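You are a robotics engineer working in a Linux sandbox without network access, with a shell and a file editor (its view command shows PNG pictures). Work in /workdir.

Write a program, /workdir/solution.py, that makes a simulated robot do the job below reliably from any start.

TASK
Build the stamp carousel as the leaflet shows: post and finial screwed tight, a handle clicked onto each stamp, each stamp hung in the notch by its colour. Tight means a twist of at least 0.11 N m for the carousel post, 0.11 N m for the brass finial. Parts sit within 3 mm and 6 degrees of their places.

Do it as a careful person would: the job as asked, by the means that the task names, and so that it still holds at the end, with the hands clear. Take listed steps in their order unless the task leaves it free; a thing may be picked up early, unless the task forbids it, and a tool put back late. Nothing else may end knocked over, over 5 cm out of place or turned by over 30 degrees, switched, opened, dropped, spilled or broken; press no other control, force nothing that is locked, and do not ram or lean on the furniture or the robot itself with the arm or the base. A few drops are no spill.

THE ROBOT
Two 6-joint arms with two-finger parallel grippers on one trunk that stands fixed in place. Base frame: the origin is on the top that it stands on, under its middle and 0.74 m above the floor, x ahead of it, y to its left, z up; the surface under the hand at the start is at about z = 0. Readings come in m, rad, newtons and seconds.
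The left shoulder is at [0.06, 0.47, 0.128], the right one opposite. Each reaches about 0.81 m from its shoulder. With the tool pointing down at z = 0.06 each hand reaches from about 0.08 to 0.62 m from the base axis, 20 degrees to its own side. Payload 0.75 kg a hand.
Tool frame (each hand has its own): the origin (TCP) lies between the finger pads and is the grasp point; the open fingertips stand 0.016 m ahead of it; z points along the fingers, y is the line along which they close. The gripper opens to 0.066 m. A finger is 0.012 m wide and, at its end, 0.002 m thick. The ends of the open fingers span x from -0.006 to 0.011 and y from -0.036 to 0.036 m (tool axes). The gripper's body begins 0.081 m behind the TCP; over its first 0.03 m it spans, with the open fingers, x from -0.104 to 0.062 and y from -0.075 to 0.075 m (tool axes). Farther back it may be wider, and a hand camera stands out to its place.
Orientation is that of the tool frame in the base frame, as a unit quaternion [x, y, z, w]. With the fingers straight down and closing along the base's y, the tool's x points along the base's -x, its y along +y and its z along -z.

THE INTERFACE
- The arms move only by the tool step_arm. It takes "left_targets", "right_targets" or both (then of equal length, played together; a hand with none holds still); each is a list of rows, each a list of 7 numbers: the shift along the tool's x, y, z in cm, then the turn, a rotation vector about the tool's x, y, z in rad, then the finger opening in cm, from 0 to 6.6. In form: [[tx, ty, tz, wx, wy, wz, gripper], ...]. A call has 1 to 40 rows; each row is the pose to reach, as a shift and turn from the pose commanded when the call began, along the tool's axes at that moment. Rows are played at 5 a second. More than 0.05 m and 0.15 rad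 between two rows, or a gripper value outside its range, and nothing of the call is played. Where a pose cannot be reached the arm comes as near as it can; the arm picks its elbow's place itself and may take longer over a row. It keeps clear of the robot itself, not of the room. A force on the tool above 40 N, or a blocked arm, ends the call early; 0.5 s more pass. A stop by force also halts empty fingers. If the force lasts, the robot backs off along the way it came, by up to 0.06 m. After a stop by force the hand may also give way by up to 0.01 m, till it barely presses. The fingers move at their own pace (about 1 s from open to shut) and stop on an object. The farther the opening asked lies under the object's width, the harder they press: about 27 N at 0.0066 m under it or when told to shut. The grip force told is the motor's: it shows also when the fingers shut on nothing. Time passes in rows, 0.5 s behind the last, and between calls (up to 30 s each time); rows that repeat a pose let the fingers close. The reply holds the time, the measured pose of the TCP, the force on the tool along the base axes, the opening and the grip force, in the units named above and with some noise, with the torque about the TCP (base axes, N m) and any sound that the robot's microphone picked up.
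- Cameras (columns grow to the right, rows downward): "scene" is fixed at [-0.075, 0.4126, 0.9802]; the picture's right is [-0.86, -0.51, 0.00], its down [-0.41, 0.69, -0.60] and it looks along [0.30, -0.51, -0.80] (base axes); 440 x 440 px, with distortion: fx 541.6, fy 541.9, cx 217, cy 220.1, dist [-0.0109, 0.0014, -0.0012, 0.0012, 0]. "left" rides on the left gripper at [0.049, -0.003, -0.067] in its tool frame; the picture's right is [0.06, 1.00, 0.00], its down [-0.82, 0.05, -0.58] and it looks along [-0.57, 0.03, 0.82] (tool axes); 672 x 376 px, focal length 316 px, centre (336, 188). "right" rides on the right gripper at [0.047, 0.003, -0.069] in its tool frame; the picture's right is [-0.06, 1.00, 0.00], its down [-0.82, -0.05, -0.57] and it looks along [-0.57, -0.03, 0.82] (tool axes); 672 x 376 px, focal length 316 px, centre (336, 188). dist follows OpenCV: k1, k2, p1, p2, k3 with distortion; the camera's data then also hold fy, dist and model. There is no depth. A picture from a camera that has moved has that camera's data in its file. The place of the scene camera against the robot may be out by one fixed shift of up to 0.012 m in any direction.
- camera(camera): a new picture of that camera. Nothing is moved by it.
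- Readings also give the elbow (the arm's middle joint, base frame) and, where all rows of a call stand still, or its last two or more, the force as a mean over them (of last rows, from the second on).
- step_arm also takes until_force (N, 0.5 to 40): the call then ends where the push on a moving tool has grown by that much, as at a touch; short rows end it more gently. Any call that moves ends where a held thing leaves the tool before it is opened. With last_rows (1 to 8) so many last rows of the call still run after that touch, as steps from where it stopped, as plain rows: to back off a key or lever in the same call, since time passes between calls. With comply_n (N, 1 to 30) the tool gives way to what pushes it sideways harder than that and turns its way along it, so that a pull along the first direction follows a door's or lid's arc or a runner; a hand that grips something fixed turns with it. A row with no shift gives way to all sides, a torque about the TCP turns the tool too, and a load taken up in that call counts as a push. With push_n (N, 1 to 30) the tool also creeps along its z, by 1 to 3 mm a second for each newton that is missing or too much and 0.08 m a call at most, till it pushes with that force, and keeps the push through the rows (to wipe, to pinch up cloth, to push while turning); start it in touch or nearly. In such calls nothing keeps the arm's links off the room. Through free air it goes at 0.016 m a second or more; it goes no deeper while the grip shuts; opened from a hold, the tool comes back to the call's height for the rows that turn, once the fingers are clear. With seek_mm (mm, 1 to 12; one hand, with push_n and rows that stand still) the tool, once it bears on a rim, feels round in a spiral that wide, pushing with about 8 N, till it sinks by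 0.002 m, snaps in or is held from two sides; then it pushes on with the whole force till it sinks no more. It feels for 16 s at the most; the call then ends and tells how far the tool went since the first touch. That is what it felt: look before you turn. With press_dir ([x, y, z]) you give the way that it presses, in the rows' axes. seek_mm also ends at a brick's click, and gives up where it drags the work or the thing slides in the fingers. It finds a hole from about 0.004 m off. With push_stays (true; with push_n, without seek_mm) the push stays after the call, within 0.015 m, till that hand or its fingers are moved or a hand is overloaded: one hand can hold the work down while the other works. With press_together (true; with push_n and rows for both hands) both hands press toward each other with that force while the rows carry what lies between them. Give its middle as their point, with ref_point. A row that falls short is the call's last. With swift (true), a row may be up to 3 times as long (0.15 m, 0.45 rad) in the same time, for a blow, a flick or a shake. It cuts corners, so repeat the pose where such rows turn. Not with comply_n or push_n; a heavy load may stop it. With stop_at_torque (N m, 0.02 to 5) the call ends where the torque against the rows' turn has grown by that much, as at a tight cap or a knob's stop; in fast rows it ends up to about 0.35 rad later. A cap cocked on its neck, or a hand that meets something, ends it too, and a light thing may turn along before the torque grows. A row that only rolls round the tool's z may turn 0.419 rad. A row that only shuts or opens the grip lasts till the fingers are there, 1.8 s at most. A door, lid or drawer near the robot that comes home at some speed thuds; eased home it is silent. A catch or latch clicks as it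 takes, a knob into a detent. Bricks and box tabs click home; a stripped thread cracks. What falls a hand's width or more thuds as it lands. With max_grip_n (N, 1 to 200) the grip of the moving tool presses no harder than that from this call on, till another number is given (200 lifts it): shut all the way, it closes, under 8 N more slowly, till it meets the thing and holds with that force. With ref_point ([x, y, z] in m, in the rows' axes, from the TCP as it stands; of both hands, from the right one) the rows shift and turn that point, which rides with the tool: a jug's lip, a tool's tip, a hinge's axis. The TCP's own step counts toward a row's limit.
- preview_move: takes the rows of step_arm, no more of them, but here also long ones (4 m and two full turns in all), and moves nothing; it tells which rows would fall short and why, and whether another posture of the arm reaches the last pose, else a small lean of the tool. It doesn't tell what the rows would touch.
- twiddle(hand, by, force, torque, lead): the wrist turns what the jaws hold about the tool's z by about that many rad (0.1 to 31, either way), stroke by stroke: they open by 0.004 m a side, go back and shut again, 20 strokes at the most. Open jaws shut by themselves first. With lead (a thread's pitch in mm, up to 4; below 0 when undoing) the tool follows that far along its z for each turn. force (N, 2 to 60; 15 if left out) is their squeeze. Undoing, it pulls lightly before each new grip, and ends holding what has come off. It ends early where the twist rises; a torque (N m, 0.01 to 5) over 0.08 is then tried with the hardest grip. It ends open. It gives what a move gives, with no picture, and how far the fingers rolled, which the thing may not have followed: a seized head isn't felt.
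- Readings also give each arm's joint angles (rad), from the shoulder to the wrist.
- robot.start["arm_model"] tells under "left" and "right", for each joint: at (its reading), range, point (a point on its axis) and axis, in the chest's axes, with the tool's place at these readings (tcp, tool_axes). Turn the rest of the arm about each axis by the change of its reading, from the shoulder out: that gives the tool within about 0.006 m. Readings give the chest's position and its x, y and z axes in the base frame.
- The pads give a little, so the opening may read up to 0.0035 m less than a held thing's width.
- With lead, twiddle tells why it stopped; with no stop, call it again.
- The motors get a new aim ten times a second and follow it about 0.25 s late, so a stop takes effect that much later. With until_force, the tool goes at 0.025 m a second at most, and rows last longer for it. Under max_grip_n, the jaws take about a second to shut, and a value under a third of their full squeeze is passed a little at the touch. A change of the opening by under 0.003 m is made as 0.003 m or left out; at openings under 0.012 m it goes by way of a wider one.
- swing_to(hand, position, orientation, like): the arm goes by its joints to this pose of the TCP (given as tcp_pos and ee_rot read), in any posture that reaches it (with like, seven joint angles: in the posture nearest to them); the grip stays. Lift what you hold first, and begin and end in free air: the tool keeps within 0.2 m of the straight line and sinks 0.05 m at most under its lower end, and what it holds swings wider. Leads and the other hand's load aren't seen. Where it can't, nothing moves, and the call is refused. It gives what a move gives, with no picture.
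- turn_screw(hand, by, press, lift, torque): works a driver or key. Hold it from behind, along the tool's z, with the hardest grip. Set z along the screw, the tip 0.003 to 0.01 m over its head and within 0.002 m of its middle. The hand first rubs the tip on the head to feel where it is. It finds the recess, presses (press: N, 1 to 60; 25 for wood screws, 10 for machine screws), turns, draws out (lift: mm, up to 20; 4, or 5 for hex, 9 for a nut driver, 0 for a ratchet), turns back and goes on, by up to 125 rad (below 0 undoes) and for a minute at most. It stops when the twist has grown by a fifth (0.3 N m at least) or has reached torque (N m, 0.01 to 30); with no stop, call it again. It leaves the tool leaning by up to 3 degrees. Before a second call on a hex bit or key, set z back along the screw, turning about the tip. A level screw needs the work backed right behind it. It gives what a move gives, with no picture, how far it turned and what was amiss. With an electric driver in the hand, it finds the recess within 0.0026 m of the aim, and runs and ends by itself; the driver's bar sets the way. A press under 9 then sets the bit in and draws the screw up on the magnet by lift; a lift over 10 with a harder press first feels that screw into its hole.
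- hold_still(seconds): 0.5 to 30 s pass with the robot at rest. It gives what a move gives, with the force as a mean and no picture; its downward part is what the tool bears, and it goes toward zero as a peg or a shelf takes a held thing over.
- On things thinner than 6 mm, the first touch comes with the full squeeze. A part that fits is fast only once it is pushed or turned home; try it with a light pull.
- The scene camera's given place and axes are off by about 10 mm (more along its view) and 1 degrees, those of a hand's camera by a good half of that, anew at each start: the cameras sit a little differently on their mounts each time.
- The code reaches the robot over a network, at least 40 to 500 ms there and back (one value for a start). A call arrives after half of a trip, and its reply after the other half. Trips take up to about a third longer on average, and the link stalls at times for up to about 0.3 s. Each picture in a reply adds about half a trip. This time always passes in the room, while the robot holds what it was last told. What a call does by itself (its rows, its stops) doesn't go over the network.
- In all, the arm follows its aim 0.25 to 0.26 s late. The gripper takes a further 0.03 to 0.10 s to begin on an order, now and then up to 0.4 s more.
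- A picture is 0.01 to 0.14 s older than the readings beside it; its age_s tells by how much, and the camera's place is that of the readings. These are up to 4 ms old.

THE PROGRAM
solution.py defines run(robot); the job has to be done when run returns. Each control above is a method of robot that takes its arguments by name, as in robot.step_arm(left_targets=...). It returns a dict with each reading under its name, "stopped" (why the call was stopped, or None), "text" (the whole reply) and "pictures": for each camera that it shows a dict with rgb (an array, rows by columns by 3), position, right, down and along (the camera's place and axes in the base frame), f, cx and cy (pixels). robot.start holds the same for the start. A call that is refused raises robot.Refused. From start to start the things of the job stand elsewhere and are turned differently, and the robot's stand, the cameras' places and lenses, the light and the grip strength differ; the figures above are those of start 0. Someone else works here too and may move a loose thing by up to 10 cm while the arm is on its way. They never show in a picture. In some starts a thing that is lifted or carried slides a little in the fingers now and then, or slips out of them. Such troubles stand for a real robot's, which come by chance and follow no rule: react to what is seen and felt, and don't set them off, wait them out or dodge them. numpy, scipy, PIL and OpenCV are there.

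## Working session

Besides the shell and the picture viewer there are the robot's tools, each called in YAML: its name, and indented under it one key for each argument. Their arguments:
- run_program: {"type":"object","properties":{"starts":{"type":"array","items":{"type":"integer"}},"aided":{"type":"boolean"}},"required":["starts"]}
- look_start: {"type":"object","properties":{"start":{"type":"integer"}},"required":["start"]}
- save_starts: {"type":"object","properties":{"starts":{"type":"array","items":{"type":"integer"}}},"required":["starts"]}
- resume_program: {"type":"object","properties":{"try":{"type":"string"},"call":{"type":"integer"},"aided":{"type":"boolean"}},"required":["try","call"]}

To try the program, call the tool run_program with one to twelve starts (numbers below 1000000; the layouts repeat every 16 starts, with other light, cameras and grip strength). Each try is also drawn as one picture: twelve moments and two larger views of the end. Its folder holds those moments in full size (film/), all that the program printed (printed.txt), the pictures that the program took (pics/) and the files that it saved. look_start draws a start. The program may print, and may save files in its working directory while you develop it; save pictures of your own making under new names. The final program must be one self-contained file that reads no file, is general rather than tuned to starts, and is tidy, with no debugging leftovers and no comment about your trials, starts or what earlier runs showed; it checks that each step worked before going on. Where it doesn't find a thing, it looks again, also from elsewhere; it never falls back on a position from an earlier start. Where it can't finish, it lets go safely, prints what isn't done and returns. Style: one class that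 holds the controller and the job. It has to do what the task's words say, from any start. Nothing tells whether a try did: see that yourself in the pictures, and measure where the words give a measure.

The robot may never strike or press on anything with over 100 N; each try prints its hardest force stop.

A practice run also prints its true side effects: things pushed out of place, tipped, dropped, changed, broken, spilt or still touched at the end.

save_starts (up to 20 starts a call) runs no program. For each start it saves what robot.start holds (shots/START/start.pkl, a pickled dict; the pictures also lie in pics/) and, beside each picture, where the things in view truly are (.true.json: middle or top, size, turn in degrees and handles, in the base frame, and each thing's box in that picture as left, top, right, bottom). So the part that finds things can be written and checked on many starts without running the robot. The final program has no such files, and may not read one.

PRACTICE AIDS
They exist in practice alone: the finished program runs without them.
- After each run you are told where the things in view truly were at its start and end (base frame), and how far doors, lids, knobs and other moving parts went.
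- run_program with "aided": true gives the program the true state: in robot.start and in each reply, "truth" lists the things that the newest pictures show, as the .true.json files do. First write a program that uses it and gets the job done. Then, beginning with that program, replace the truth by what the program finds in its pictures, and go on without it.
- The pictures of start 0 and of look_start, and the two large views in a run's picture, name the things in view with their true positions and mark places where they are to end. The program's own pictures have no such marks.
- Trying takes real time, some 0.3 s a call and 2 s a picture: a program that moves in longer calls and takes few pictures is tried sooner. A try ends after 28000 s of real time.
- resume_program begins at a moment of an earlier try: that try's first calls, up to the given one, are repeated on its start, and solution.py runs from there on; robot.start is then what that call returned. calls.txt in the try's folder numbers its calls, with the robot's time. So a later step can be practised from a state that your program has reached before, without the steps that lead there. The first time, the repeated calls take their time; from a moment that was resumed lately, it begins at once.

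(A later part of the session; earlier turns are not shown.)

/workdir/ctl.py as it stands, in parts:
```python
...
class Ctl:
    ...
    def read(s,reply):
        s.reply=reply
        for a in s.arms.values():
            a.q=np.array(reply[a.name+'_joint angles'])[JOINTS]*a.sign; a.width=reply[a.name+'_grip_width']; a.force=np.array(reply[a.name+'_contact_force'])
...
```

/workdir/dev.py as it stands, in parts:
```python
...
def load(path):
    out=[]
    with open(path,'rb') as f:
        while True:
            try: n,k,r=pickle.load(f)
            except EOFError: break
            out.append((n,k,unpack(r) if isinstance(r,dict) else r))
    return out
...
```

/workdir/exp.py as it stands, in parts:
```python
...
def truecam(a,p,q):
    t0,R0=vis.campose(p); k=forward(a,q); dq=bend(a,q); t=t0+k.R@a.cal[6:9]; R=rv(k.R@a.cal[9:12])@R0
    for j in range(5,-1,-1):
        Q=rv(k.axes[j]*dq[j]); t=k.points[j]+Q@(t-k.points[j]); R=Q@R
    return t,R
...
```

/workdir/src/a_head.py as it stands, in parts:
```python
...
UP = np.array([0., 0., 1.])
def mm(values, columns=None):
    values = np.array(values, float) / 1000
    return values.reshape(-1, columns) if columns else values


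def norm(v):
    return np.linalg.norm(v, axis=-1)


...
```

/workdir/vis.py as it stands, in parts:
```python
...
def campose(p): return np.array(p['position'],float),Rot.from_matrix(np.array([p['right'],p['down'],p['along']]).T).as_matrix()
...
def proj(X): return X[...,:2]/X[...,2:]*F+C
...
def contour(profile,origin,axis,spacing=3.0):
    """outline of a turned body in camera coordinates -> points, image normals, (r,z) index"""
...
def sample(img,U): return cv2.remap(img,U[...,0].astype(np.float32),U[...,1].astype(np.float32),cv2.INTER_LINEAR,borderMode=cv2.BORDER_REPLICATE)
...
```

View /workdir/v/m.png

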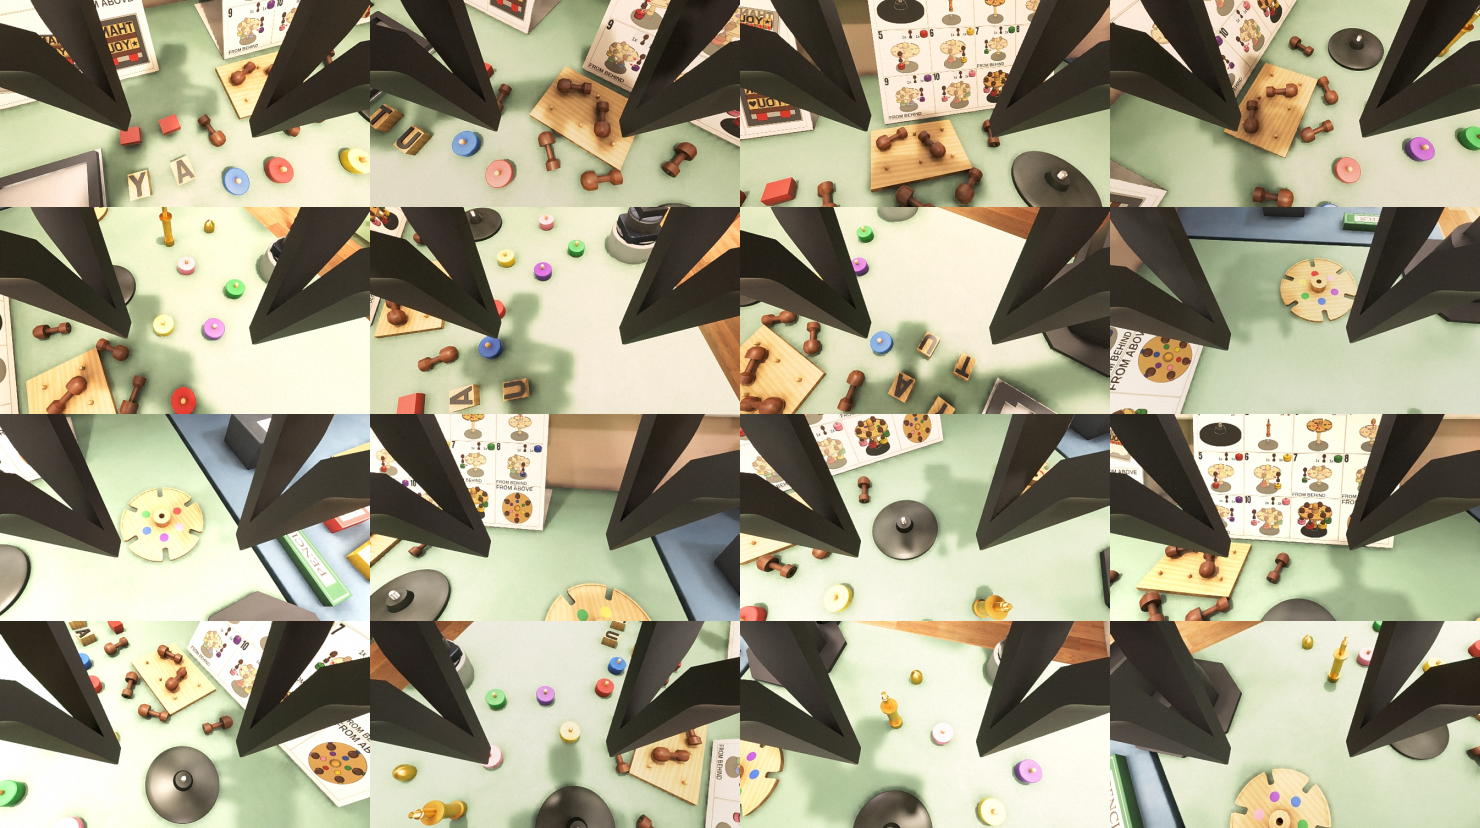

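```bash
cd /workdir; cat > d2.py <<'EOF'
import pickle,numpy as np,cv2,dev,sys
from PIL import Image
rng=np.random.default_rng(0); D={}; crops={}
for i in range(12):
    L=dev.load(f'runs/024_start{i}/log.pkl'); V=[(k['camera'],r['pictures'][k['camera']]['rgb'],r['truth']) for n,k,r in L if n=='camera']
    for h in('left','right'):
        M=np.max([v[1].max(2) for v in V if v[0]==h],0); free=cv2.erode((M>150).astype(np.uint8),np.ones((7,7)))
        for hh,im,T in V:
            if hh!=h: continue
            for t in T:
                if 'box' not in t: continue
                l,tp,r,b=t['box']; n=t['name'].replace(' stamp block','').split()[-1]
                if l<1 or tp<1 or r>670 or b>374 or free[tp:b,l:r].mean()<.97: continue
                crops.setdefault(n,[]).append((im[tp:b,l:r].mean(),cv2.resize(im[max(0,tp-4):b+4,max(0,l-4):r+4],(64,64),interpolation=cv2.INTER_AREA)[::-1,::-1]))
rows=[]
for n in 'red yellow green blue purple pink finial post wheel foot handle'.split():
    c=sorted(crops[n],key=lambda c:c[0]); idx=np.r_[np.linspace(0,len(c)-12,13).astype(int),len(c)-11:len(c)]; print(n,len(c)); rows.append(np.hstack([c[i][1] for i in idx]))
cv2.imwrite('v/m.png',np.vstack(rows)[:,:,::-1])
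EOF
python3 d2.py
```

```text
Traceback (most recent call last):
  File "/workdir/d2.py", line 17, in <module>
    c=sorted(crops[n],key=lambda c:c[0]); idx=np.r_[np.linspace(0,len(c)-12,13).astype(int),len(c)-11:len(c)]; print(n,len(c)); rows.append(np.hstack([c[i][1] for i in idx]))
             ~~~~~^^^
KeyError: 'red'
```

View /workdir/v/m.png

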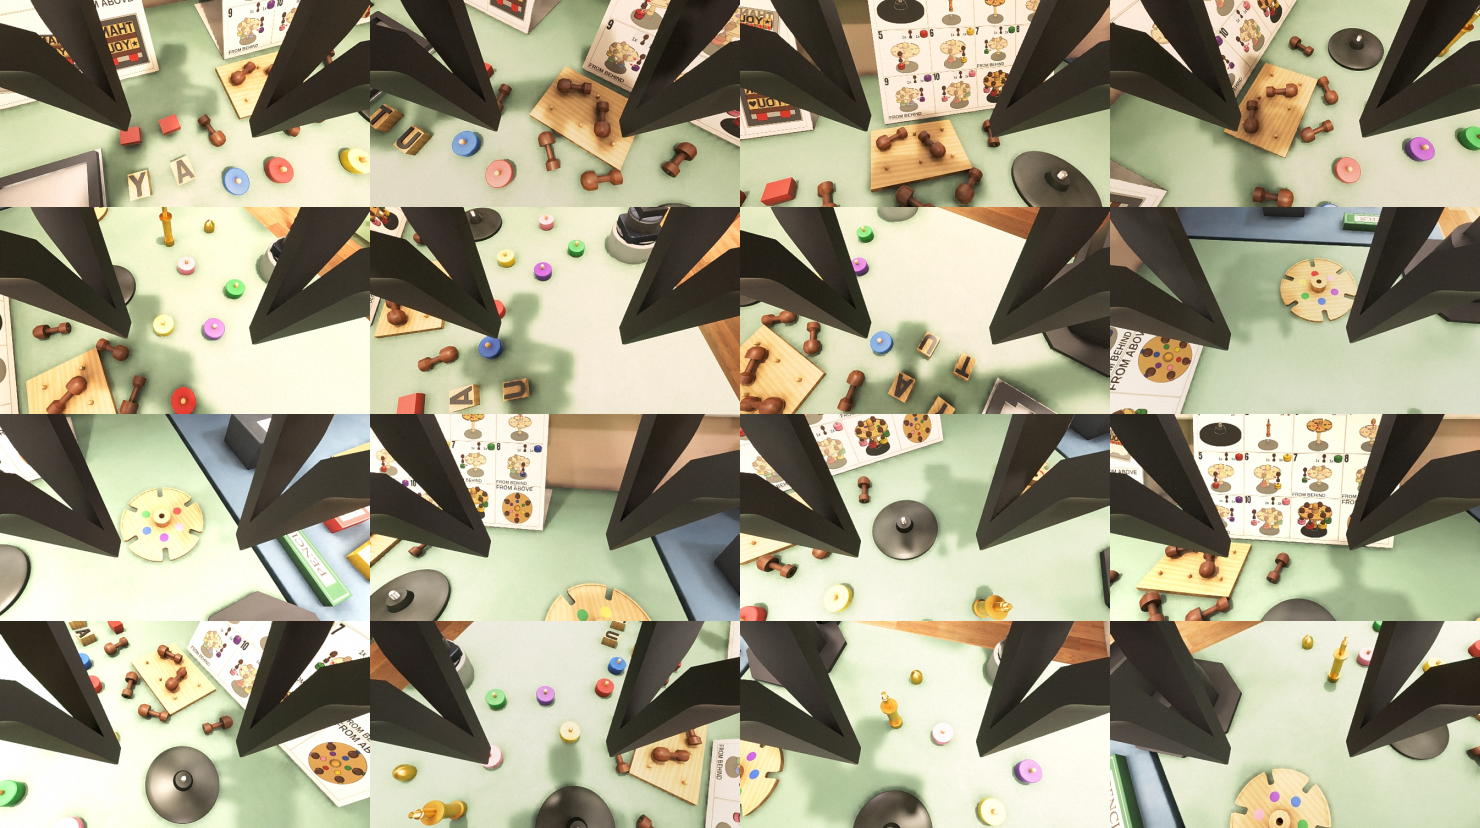

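```bash
cd /workdir; python3 -c "
import dev
L=dev.load('runs/024_start0/log.pkl')
r=[r for n,k,r in L if n=='camera'][1]; print(r.keys()); print(r['truth'][:3]); print([t['name'] for t in r['truth']]); print(r['pictures']['left'].keys())"; ls runs/024_start0/pics | head -20
```

```text
dict_keys(['stopped', 'text', 'taken', 'truth', 'pictures'])
[{'name': 'carousel foot', 'centre': [0.264, -0.175, 0.019], 'size': [0.12, 0.12, 0.038], 'yaw': 45.0, 'tilt': 0, 'foot_top_z': [0.0, 0.038]}, {'name': 'carousel wheel', 'centre': [0.423, -0.415, 0.012], 'size': [0.151, 0.151, 0.024], 'yaw': 5.0, 'tilt': 0, 'foot_top_z': [0.0, 0.024]}, {'name': 'red stamp block', 'centre': [0.218, -0.015, 0.015], 'size': [0.036, 0.036, 0.029], 'yaw': 58.0, 'tilt': 0, 'foot_top_z': [0.0, 0.029]}]
['carousel foot', 'carousel wheel', 'red stamp block', 'yellow stamp block', 'green stamp block', 'blue stamp block', 'purple stamp block', 'pink stamp block', 'carousel post', 'brass finial', 'stamp handle', 'stamp handle', 'stamp handle', 'stamp handle', 'stamp handle', 'stamp handle']
dict_keys(['position', 'right', 'down', 'along', 'f', 'cx', 'cy', 'age_s', 'rgb'])
000_left.json
000_left.png
000_right.json
000_right.png
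000_scene.json
000_scene.png
003_left.json
003_left.png
006_left.json
006_left.png
008_left.json
008_left.png
011_left.json
011_left.png
013_left.json
013_left.png
015_left.json
015_left.png
018_left.json
018_left.png
```

```bash
cd /workdir; cat > d3.py <<'EOF'
# truth-seeded calibration + colour samples
exec(open('/workdir/src/a_head.py').read()+open('/workdir/src/b_arm.py').read())
import dev,pickle,vis,ctl,exp
from scipy.optimize import least_squares
np.set_printoptions(precision=2,suppress=True,linewidth=200)
out={}
for st in range(12):
    L=dev.load(f'runs/024_start{st}/log.pkl')
    class R: start=L[0][2]
    c=ctl.Ctl(R); V=[]; T={}
    for n,k,r in L:
        if n=='step_arm': c.read(r)
        if n=='camera':
            a=c.arms[k['camera']]; p=r['pictures'][a.name]; V.append(Record(a=a,q=a.q,p=p,rgb=p['rgb']))
            for t in r['truth']: T[t['name'],tuple(t['centre'])]=t
    P={k[0].split()[0]:np.array(k[1]) for k in T if 'stamp block' in k[0]}
    obs=[]
    for v in V:
        hsv=cv2.cvtColor(cv2.GaussianBlur(v.rgb,(0,0),1),cv2.COLOR_RGB2HSV_FULL).astype(float); H=hsv[...,0]*360/256; t,Rc=vis.campose(v.p)
        for n,h,s in(('red',0,90),('green',130,95),('blue',218,80),('purple',285,80),('yellow',54,90),('pink',335,50)):
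            m=((abs((H-h+180)%360-180)<(9 if n in('red','yellow') else 20))&(hsv[...,1]>s)&(hsv[...,2]>70)).astype(np.uint8)
            X=(P[n]-[0,0,.003]-t)@Rc
            if X[2]<.1: continue
            u=vis.proj(X); r=316*.019/X[2]
            for cn in cv2.findContours(m,cv2.RETR_EXTERNAL,cv2.CHAIN_APPROX_NONE)[0]:
                A=cv2.contourArea(cn)
                if not .7<A/(np.pi*r*r)<1.5 or A/cv2.contourArea(cv2.convexHull(cn))<.92: continue
                M=cv2.moments(cn); w=np.array([M['m10'],M['m01']])/A
                if norm(w-u)<55: obs.append((v,P[n]-[0,0,.004],w))
    for a in c.arms.values():
        O=[o for o in obs if o[0].a is a]
        def fun(x):
            a.cal=x; C={id(v):exp.truecam(a,v.p,v.q) for v in V if v.a is a}
            return np.r_[np.concatenate([vis.proj((X-C[id(v)][0])@C[id(v)][1])-w for v,X,w in O]),x/np.r_[[.02]*6,[.007]*3,[.01]*3,[.002,.004,.008]]]
        s=least_squares(fun,np.zeros(15),loss='soft_l1',x_scale=.01); a.cal=s.x; print(st,a.name,len(O),np.median(abs(s.fun)).round(2),np.degrees(s.x[:6]),s.x[6:9]*1e3,np.degrees(s.x[9:]))
    out[st]=([exp.truecam(v.a,v.p,v.q) for v in V],list(T.values()))
pickle.dump(out,open('d3.pkl','wb'))
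EOF
python3 d3.py
```

```text
0 left 8 0.3 [-0.36  0.03 -0.58  0.32 -0.94 -0.22] [-12.11  -1.86   2.75] [ 0.4  -0.1  -0.04  0.03 -0.03  0.  ]
0 right 5 0.1 [ 0.43 -0.28 -0.24  0.08 -0.23 -0.12] [ 3.09 -2.23  0.27] [ 0.14  0.16 -0.02 -0.   -0.03 -0.01]
1 left 9 0.22 [-0.43  0.16 -0.26  0.94  0.25 -0.95] [ 2.6  -1.35  1.25] [-0.1  -0.14 -0.18  0.01 -0.04 -0.  ]
1 right 9 0.37 [-0.06 -0.62  0.56  1.69 -0.5   1.93] [-1.71 -2.63  5.14] [-0.2   0.19  0.29  0.07  0.01 -0.01]
2 left 7 0.29 [-0.76 -0.7   0.23  1.01 -0.86  0.16] [-8.55 -1.02  7.48] [-0.15 -0.23  0.05 -0.03  0.05  0.02]
2 right 6 0.34 [-0.76  0.82  0.37 -1.05 -0.42  0.39] [-7.35 -1.7   1.36] [-0.03 -0.06  0.1   0.03  0.04  0.02]
3 left 9 0.41 [ 0.5  -0.83 -0.16 -1.75  0.56 -1.4 ] [-0.47 -3.39  6.66] [ 0.7  -0.15 -0.21 -0.02 -0.04  0.01]
3 right 9 0.22 [ 0.17 -0.34  0.22 -1.77  0.25 -0.55] [12.12 -8.37  4.21] [ 0.1   0.61 -0.09  0.02  0.01 -0.02]
4 left 7 0.36 [-0.84 -0.13 -0.48  2.   -1.03 -0.2 ] [-4.45 -0.31  8.48] [-0.19 -0.03 -0.05 -0.01 -0.05 -0.01]
4 right 9 0.46 [ 0.57 -1.45  1.2   0.24 -3.46  1.28] [6.09 4.25 8.19] [-0.15 -0.27  0.2  -0.06  0.1   0.13]
5 left 7 0.44 [ 0.85 -0.15 -0.81  0.88  1.96 -1.28] [-0.96 14.85  0.89] [ 1.27  0.16 -0.28  0.   -0.1   0.  ]
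5 right 5 0.31 [-0.11 -0.09 -0.13 -1.68 -0.06  1.42] [ 4.52 -1.88  5.47] [ 0.33 -0.32  0.25 -0.   -0.06 -0.06]
6 left 6 0.41 [-0.03  0.21 -0.67 -0.99 -0.8   1.55] [1.58 8.15 4.39] [ 0.58 -0.16  0.21  0.01 -0.07  0.  ]Traceback (most recent call last):
  File "/workdir/d3.py", line 35, in <module>
    s=least_squares(fun,np.zeros(15),loss='soft_l1',x_scale=.01); a.cal=s.x; print(st,a.name,len(O),np.median(abs(s.fun)).round(2),np.degrees(s.x[:6]),s.x[6:9]*1e3,np.degrees(s.x[9:]))
    return func(*args, **kwargs)
    vector_fun = VectorFunction(
        fun_wrapped,
    ...<6 lines>...
        workers=workers
    )
    self._update_fun()
    ~~~~~~~~~~~~~~~~^^
    self.f = self.fun_wrapped(xp_copy(self.x))
             ~~~~~~~~~~~~~~~~^^^^^^^^^^^^^^^^^
    return np.atleast_1d(self.fun(x))
                         ~~~~~~~~^^^
    return self.f(x, *self.args, **self.kwargs)
           ~~~~~~^^^^^^^^^^^^^^^^^^^^^^^^^^^^^^
  File "/workdir/d3.py", line 34, in fun
    return np.r_[np.concatenate([vis.proj((X-C[id(v)][0])@C[id(v)][1])-w for v,X,w in O]),x/np.r_[[.02]*6,[.007]*3,[.01]*3,[.002,.004,.008]]]
                 ~~~~~~~~~~~~~~^^^^^^^^^^^^^^^^^^^^^^^^^^^^^^^^^^^^^^^^^^^^^^^^^^^^^^^^^^
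ValueError: need at least one array to concatenate
```

```bash
cd /workdir; cat > d3.py <<'EOF'
# truth-seeded calibration (generic gradient) for labelling
exec(open('/workdir/src/a_head.py').read()+open('/workdir/src/b_arm.py').read())
import dev,pickle,vis,ctl,exp
from scipy.optimize import least_squares
np.set_printoptions(precision=2,suppress=True,linewidth=200)
PR=dict(exp.PR,block=mm([0,0,16.7,0,16.7,2,18,2,18,19,17,19.7,3.5,19.7,3.5,29,0,29],2),wheel=mm([0,0,75.3,0,75.3,8,15,8,15,24,0,24],2))
out={}
for st in range(12):
    L=dev.load(f'runs/024_start{st}/log.pkl')
    class R: start=L[0][2]
    c=ctl.Ctl(R); V=[]; T={}
    for n,k,r in L:
        if n=='step_arm': c.read(r)
        if n=='camera':
            a=c.arms[k['camera']]; p=r['pictures'][a.name]; V.append(Record(a=a,q=a.q,p=p,rgb=p['rgb']))
            for t in r['truth']: T[t['name'],tuple(t['centre'])]=t
    things=[(k[0].split()[-1],np.array(k[1])*[1,1,0]) for k in T if 'stamp block' in k[0] or k[0].split()[-1] in('foot','wheel','post','finial')]
    for a in c.arms.values():
        W=[v for v in V if v.a is a]; free=cv2.erode((np.max([v.rgb.max(2) for v in W],0)>150).astype(np.float32),np.ones((9,9)))
        for v in W:
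            g=np.sqrt(cv2.GaussianBlur(v.rgb.astype(np.float32),(0,0),1.)); v.gx=cv2.Sobel(g,-1,1,0)*free[...,None]; v.gy=cv2.Sobel(g,-1,0,1)*free[...,None]
        def mag(v,U,n): return np.minimum(norm(vis.sample(v.gx,U)*n[:,None,None,0]+vis.sample(v.gy,U)*n[:,None,None,1]),8)*((U>1)&(U<[670,374])).all(-1)
        for it,reach in enumerate((36,20,8,3,2)):
            O=[]
            for v in W:
                t,Rc=exp.truecam(a,v.p,v.q)
                for n,o in things:
                    oc=(o-t)@Rc
                    if oc[2]<.12 or norm(oc)>.5 or (abs(vis.proj(oc)-vis.C)>[330,185]).any(): continue
                    X,N,S,B=vis.contour(PR[n],oc,Rc[2],3); u=vis.proj(X); stp=1.5 if reach>8 else .5
                    G=np.stack(np.meshgrid(*[np.arange(-reach,reach+.1,stp)]*2),-1).reshape(-1,2); sc=mag(v,u[:,None]+G,N).mean(0); k=sc.argmax()
                    if sc[k]>2.6 and vis.sample(free,(u+G[k])[None]).mean()>.8: O.append((v,(X.mean(0)@Rc.T+t),vis.proj(X.mean(0))+G[k]))
            def fun(x):
                a.cal=x; C={id(v):exp.truecam(a,v.p,v.q) for v in W}
                return np.r_[np.concatenate([vis.proj((X-C[id(v)][0])@C[id(v)][1])-w for v,X,w in O]),x/np.r_[[.02]*6,[.007]*3,[.01]*3,[.002,.004,.008]]]
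            x=a.cal
            for fs in(8,2): s=least_squares(fun,x,loss='cauchy',f_scale=fs,x_scale=.01); x=s.x
            a.cal=s.x
        print(st,a.name,len(O),np.median(abs(s.fun)).round(2),np.degrees(s.x[:6]),s.x[6:9]*1e3,np.degrees(s.x[9:]))
    out[st]=([exp.truecam(v.a,v.p,v.q) for v in V],list(T.values()))
pickle.dump(out,open('d3.pkl','wb'))
EOF
time python3 d3.py
```

```text
0 left 18 0.7 [-0.9   0.94 -1.12  0.99 -0.43 -0.63] [-2.11  1.19  4.69] [ 1.36 -2.34 -0.16 -0.07 -0.   -0.04]
0 right 27 0.39 [ 0.11 -0.44  0.3   0.31 -0.71 -0.47] [ 4.17 -3.58 -4.45] [-0.06  0.34 -0.1  -0.03  0.    0.18]
1 left 16 0.3 [-0.27  0.12 -0.33  0.77  0.36 -0.59] [-0.05 -1.13 -1.33] [-0.25  0.45 -0.13 -0.01 -0.04 -0.15]
1 right 30 0.49 [-0.74 -0.73  0.22  2.29  0.13  1.29] [-3.41 -4.33  6.1 ] [-0.46  0.61  0.29  0.01  0.01  0.13]
2 left 14 0.43 [-0.43 -0.47  0.17  0.57 -1.    0.27] [-6.13  0.53  1.24] [ 0.15 -0.34  0.07  0.    0.08  0.01]
2 right 26 0.39 [ 0.4   0.21 -0.04 -2.28  0.13  0.84] [-4.46 -0.35  1.43] [ 0.11 -0.34  0.19  0.04  0.02 -0.13]
3 left 20 0.45 [ 0.92 -1.03  0.37 -2.47 -0.11 -1.46] [ 3.17 -3.66 -0.78] [ 0.27 -0.49 -0.26  0.08  0.07  0.14]
3 right 32 0.59 [ 0.28 -0.11  0.19 -1.92 -0.02 -0.36] [13.78 -5.51 -4.31] [ 0.52  0.67 -0.04  0.08  0.07 -0.29]
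4 left 16 0.61 [-1.2  -0.8   0.61  2.17 -2.31 -0.99] [-2.11 -1.21  4.13] [-0.07 -0.2  -0.22  0.04  0.02 -0.09]
4 right 25 0.99 [ 1.1  -0.81  0.93 -0.32 -2.56  1.19] [ 6.91 -0.33  5.06] [-0.81 -0.22  0.23 -0.18 -0.13  0.24]
5 left 17 0.46 [ 0.02  1.46 -1.04  1.6   1.1  -2.38] [ 5.03  4.34 -6.23] [-0.22 -0.32 -0.33 -0.1   0.04  0.07]
5 right 29 0.49 [ 0.67  0.71 -0.35 -2.75  0.17  1.91] [ 7.67 -1.41 -6.51] [ 0.17 -0.16  0.3  -0.07 -0.05 -0.16]
6 left 24 0.71 [-0.49 -1.2   0.23 -0.31 -1.67  0.81] [1.09 2.74 1.7 ] [-0.18 -0.02  0.18  0.09  0.03 -0.06]
6 right 23 0.53 [ 1.15  0.56  0.2  -2.65 -1.34  1.59] [-0.9  -3.68 -5.5 ] [-0.57  0.1   0.31 -0.08 -0.01 -0.02]
7 left 22 0.58 [ 0.84 -0.25 -0.46 -1.37  1.47  0.98] [10.09  4.19 -2.94] [ 0.66 -0.36  0.19  0.02 -0.02  0.09]
7 right 32 0.51 [-0.3   0.21 -0.49 -0.69  1.43 -1.81] [ 4.74 -3.64 -3.34] [-0.47  0.25 -0.26  0.02  0.02 -0.04]
8 left 10 0.37 [-0.05 -0.07 -0.99  0.61 -0.65 -1.35] [-3.19 -7.91 -0.19] [ 0.2   0.6  -0.23  0.   -0.08 -0.04]
8 right 34 0.42 [-0.19  0.12 -0.35 -0.04  0.69 -1.72] [11.74  0.13 -5.77] [ 0.42 -0.44 -0.29  0.07  0.02 -0.1 ]
9 left 20 0.5 [ 1.14 -0.44  0.08 -3.28  1.41  1.67] [ 0.27  2.37 -0.28] [ 0.   -0.43  0.29  0.03 -0.06 -0.05]
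9 right 27 0.47 [ 0.21  0.33 -0.1  -0.91  0.1  -0.04] [-4.2   0.47 -5.62] [ 0.32  0.78 -0.02 -0.05 -0.01 -0.12]
10 left 19 0.45 [ 1.11 -0.4  -0.22 -2.29  0.94 -0.81] [ 6.32 -3.67 -5.39] [ 0.59 -0.12 -0.17  0.01  0.04 -0.  ]
10 right 27 0.52 [-0.5   0.02 -0.29 -0.1   0.94 -2.8 ] [-3.74  4.55 -0.67] [-0.2  -0.5  -0.33  0.03  0.02 -0.24]
11 left 17 0.59 [-0.81 -0.89  0.4   0.97 -1.27  2.11] [ 4.94  3.5  -9.44] [-0.19 -0.21  0.29  0.08 -0.02  0.13]
11 right 32 0.45 [-0.45 -0.32 -0.    0.42  1.   -2.67] [ 6.63  3.   -9.97] [ 0.21  0.   -0.32  0.01  0.03  0.02]
real	1m20.959s
user	1m20.605s
sys	0m0.442s
```

```bash
cd /workdir; cat > d4.py <<'EOF'
exec(open('/workdir/src/a_head.py').read())
import dev,pickle,vis
D=pickle.load(open('d3.pkl','rb')); rng=np.random.default_rng(0); S={}; crops={}
for st in D:
    L=dev.load(f'runs/024_start{st}/log.pkl'); V=[(k['camera'],r['pictures'][k['camera']]['rgb']) for n,k,r in L if n=='camera']; P,T=D[st]
    free={h:cv2.erode((np.max([v[1].max(2) for v in V if v[0]==h],0)>150).astype(np.float32),np.ones((9,9)),borderValue=0) for h in('left','right')}
    for vi,((h,im),(t,R)) in enumerate(zip(V,P)):
        sm=cv2.GaussianBlur(im,(0,0),.9)
        def add(n,X,rad=0):
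            Xc=(X-t)@R
            if Xc[:,2].min()<.1 or norm(Xc).mean()>.45: return
            u=vis.proj(Xc); ok=vis.sample(free[h],u[None])[0]>.9
            if n=='mat' and ok.any() or ok.all():
                S.setdefault(n,[]).append((st,vi,vis.sample(sm,u[None])[0][ok]))
                if rad:
                    r=rad*316/Xc[:,2].mean()*1.3; crops.setdefault(n,[]).append((S[n][-1][2].mean(),cv2.resize(cv2.getRectSubPix(im,(int(2*r),)*2,tuple(u.mean(0))),(64,64),interpolation=cv2.INTER_AREA)[::-1,::-1]))
        an=np.arange(12)*np.pi/6; ring=np.c_[np.cos(an),np.sin(an),0*an]
        for x in T:
            n=x['name'].replace(' stamp block','').split()[-1]; c=np.array(x['centre']); o=c*[1,1,0]
            if 'stamp block' in x['name']: add(n,o+ring*.012+UP*.017,.02); add('mat',o+ring*.036)
            elif n=='foot': add(n,o+ring*.045+UP*.008,.06); add('mat',o+ring*.075)
            elif n=='wheel': add(n,o+ring*.047+UP*.006,.075); add('mat',o+ring*.095)
            elif n=='post': add(n,o+ring*.005+UP*np.linspace(.01,.065,12)[:,None],.04)
            elif n=='finial': add(n,o+ring*.007+UP*.01,.015)
            elif n=='handle': add(n,c+ring*.002+UP*(.012 if c[2]>.03 else 0),.028)
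pickle.dump(S,open('d4.pkl','wb'))
rows=[]
for n in 'red yellow green blue purple pink finial post wheel foot handle'.split():
    c=sorted(crops[n],key=lambda c:c[0]); idx=np.r_[np.linspace(0,len(c)-12,13).astype(int),len(c)-11:len(c)]; print(n,len(c)); rows.append(np.hstack([c[i][1] for i in idx]))
top=np.vstack(rows); pl=np.full((500,1536,3),255,np.uint8)
col=dict(mat=(150,200,150),red=(255,0,0),yellow=(220,220,0),green=(0,160,0),blue=(0,0,255),purple=(150,0,220),pink=(255,130,200),finial=(255,140,0),post=(255,140,0),wheel=(0,200,200),foot=(0,0,0),handle=(110,50,20))
for n in col:
    x=np.concatenate([s[2] for s in S[n]]).astype(float); l=np.log(x+6); a,b=l[:,0]-l[:,1],l[:,2]-l[:,1]
    u=a-b/2; w=-b*.866; hue=np.degrees(np.arctan2(w,u)); ch=np.hypot(u,w)
    for k in rng.permutation(len(x))[:1500]:
        cv2.circle(pl,(int(200+u[k]*200),int(270-w[k]*150)),1,col[n],-1)
        cv2.circle(pl,(int(560+(hue[k]+100)%360*1.3),int(490-ch[k]*300)),1,col[n],-1)
        cv2.circle(pl,(int(1060+(hue[k]+40)*3.5),int(490-x[k].max()*1.8)),1,col[n],-1) if -40<hue[k]<95 else 0
    print(n,'hue',np.percentile((hue+100)%360-100,[1,5,50,95,99]).round(),'chroma',np.percentile(ch,[1,5,50,95,99]).round(2),'max',np.percentile(x.max(1),[1,5,50,95,99]).round())
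cv2.imwrite('v/m.png',np.vstack([top,pl])[:,:,::-1])
EOF
python3 d4.py
```

```text
red 49
yellow 59
green 53
blue 55
purple 58
pink 48
finial 33
post 44
wheel 23
foot 34
handle 453
mat hue [ 23.  57.  98. 143. 151.] chroma [0.06 0.08 0.16 0.23 0.53] max [ 87. 119. 202. 245. 255.]
red hue [ 0.  2.  6. 15. 37.] chroma [0.13 0.25 0.88 1.3  1.34] max [135. 157. 230. 255. 255.]
yellow hue [47. 50. 57. 60. 61.] chroma [0.09 0.14 0.59 1.34 1.51] max [185. 208. 249. 255. 255.]
green hue [ 51.  83. 122. 134. 135.] chroma [0.19 0.31 0.63 0.83 0.86] max [ 78.  96. 196. 236. 248.]
blue hue [-43. 207. 215. 223. 229.] chroma [0.09 0.23 0.75 1.03 1.07] max [110. 120. 211. 248. 253.]
purple hue [-85. -81. -71. -51.  34.] chroma [0.12 0.19 0.6  0.81 0.88] max [112. 144. 209. 247. 254.]
pink hue [-56. -49. -16.  30.  69.] chroma [0.01 0.03 0.14 0.56 0.59] max [158. 189. 238. 255. 255.]
finial hue [43. 44. 48. 52. 54.] chroma [0.34 0.66 1.19 1.3  1.36] max [ 73.  96. 144. 231. 250.]
post hue [41. 42. 50. 56. 58.] chroma [0.07 0.67 1.13 1.55 1.9 ] max [ 75.  87. 141. 237. 252.]
wheel hue [39. 40. 46. 56. 60.] chroma [0.18 0.25 0.43 0.68 0.73] max [178. 208. 238. 255. 255.]
foot hue [ 30.  35.  47.  96. 120.] chroma [0.02 0.04 0.16 0.26 0.32] max [ 44.  52.  78. 166. 215.]
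handle hue [20. 21. 25. 31. 41.] chroma [0.3  0.42 0.66 0.88 0.93] max [ 39.  51. 112. 175. 202.]
```

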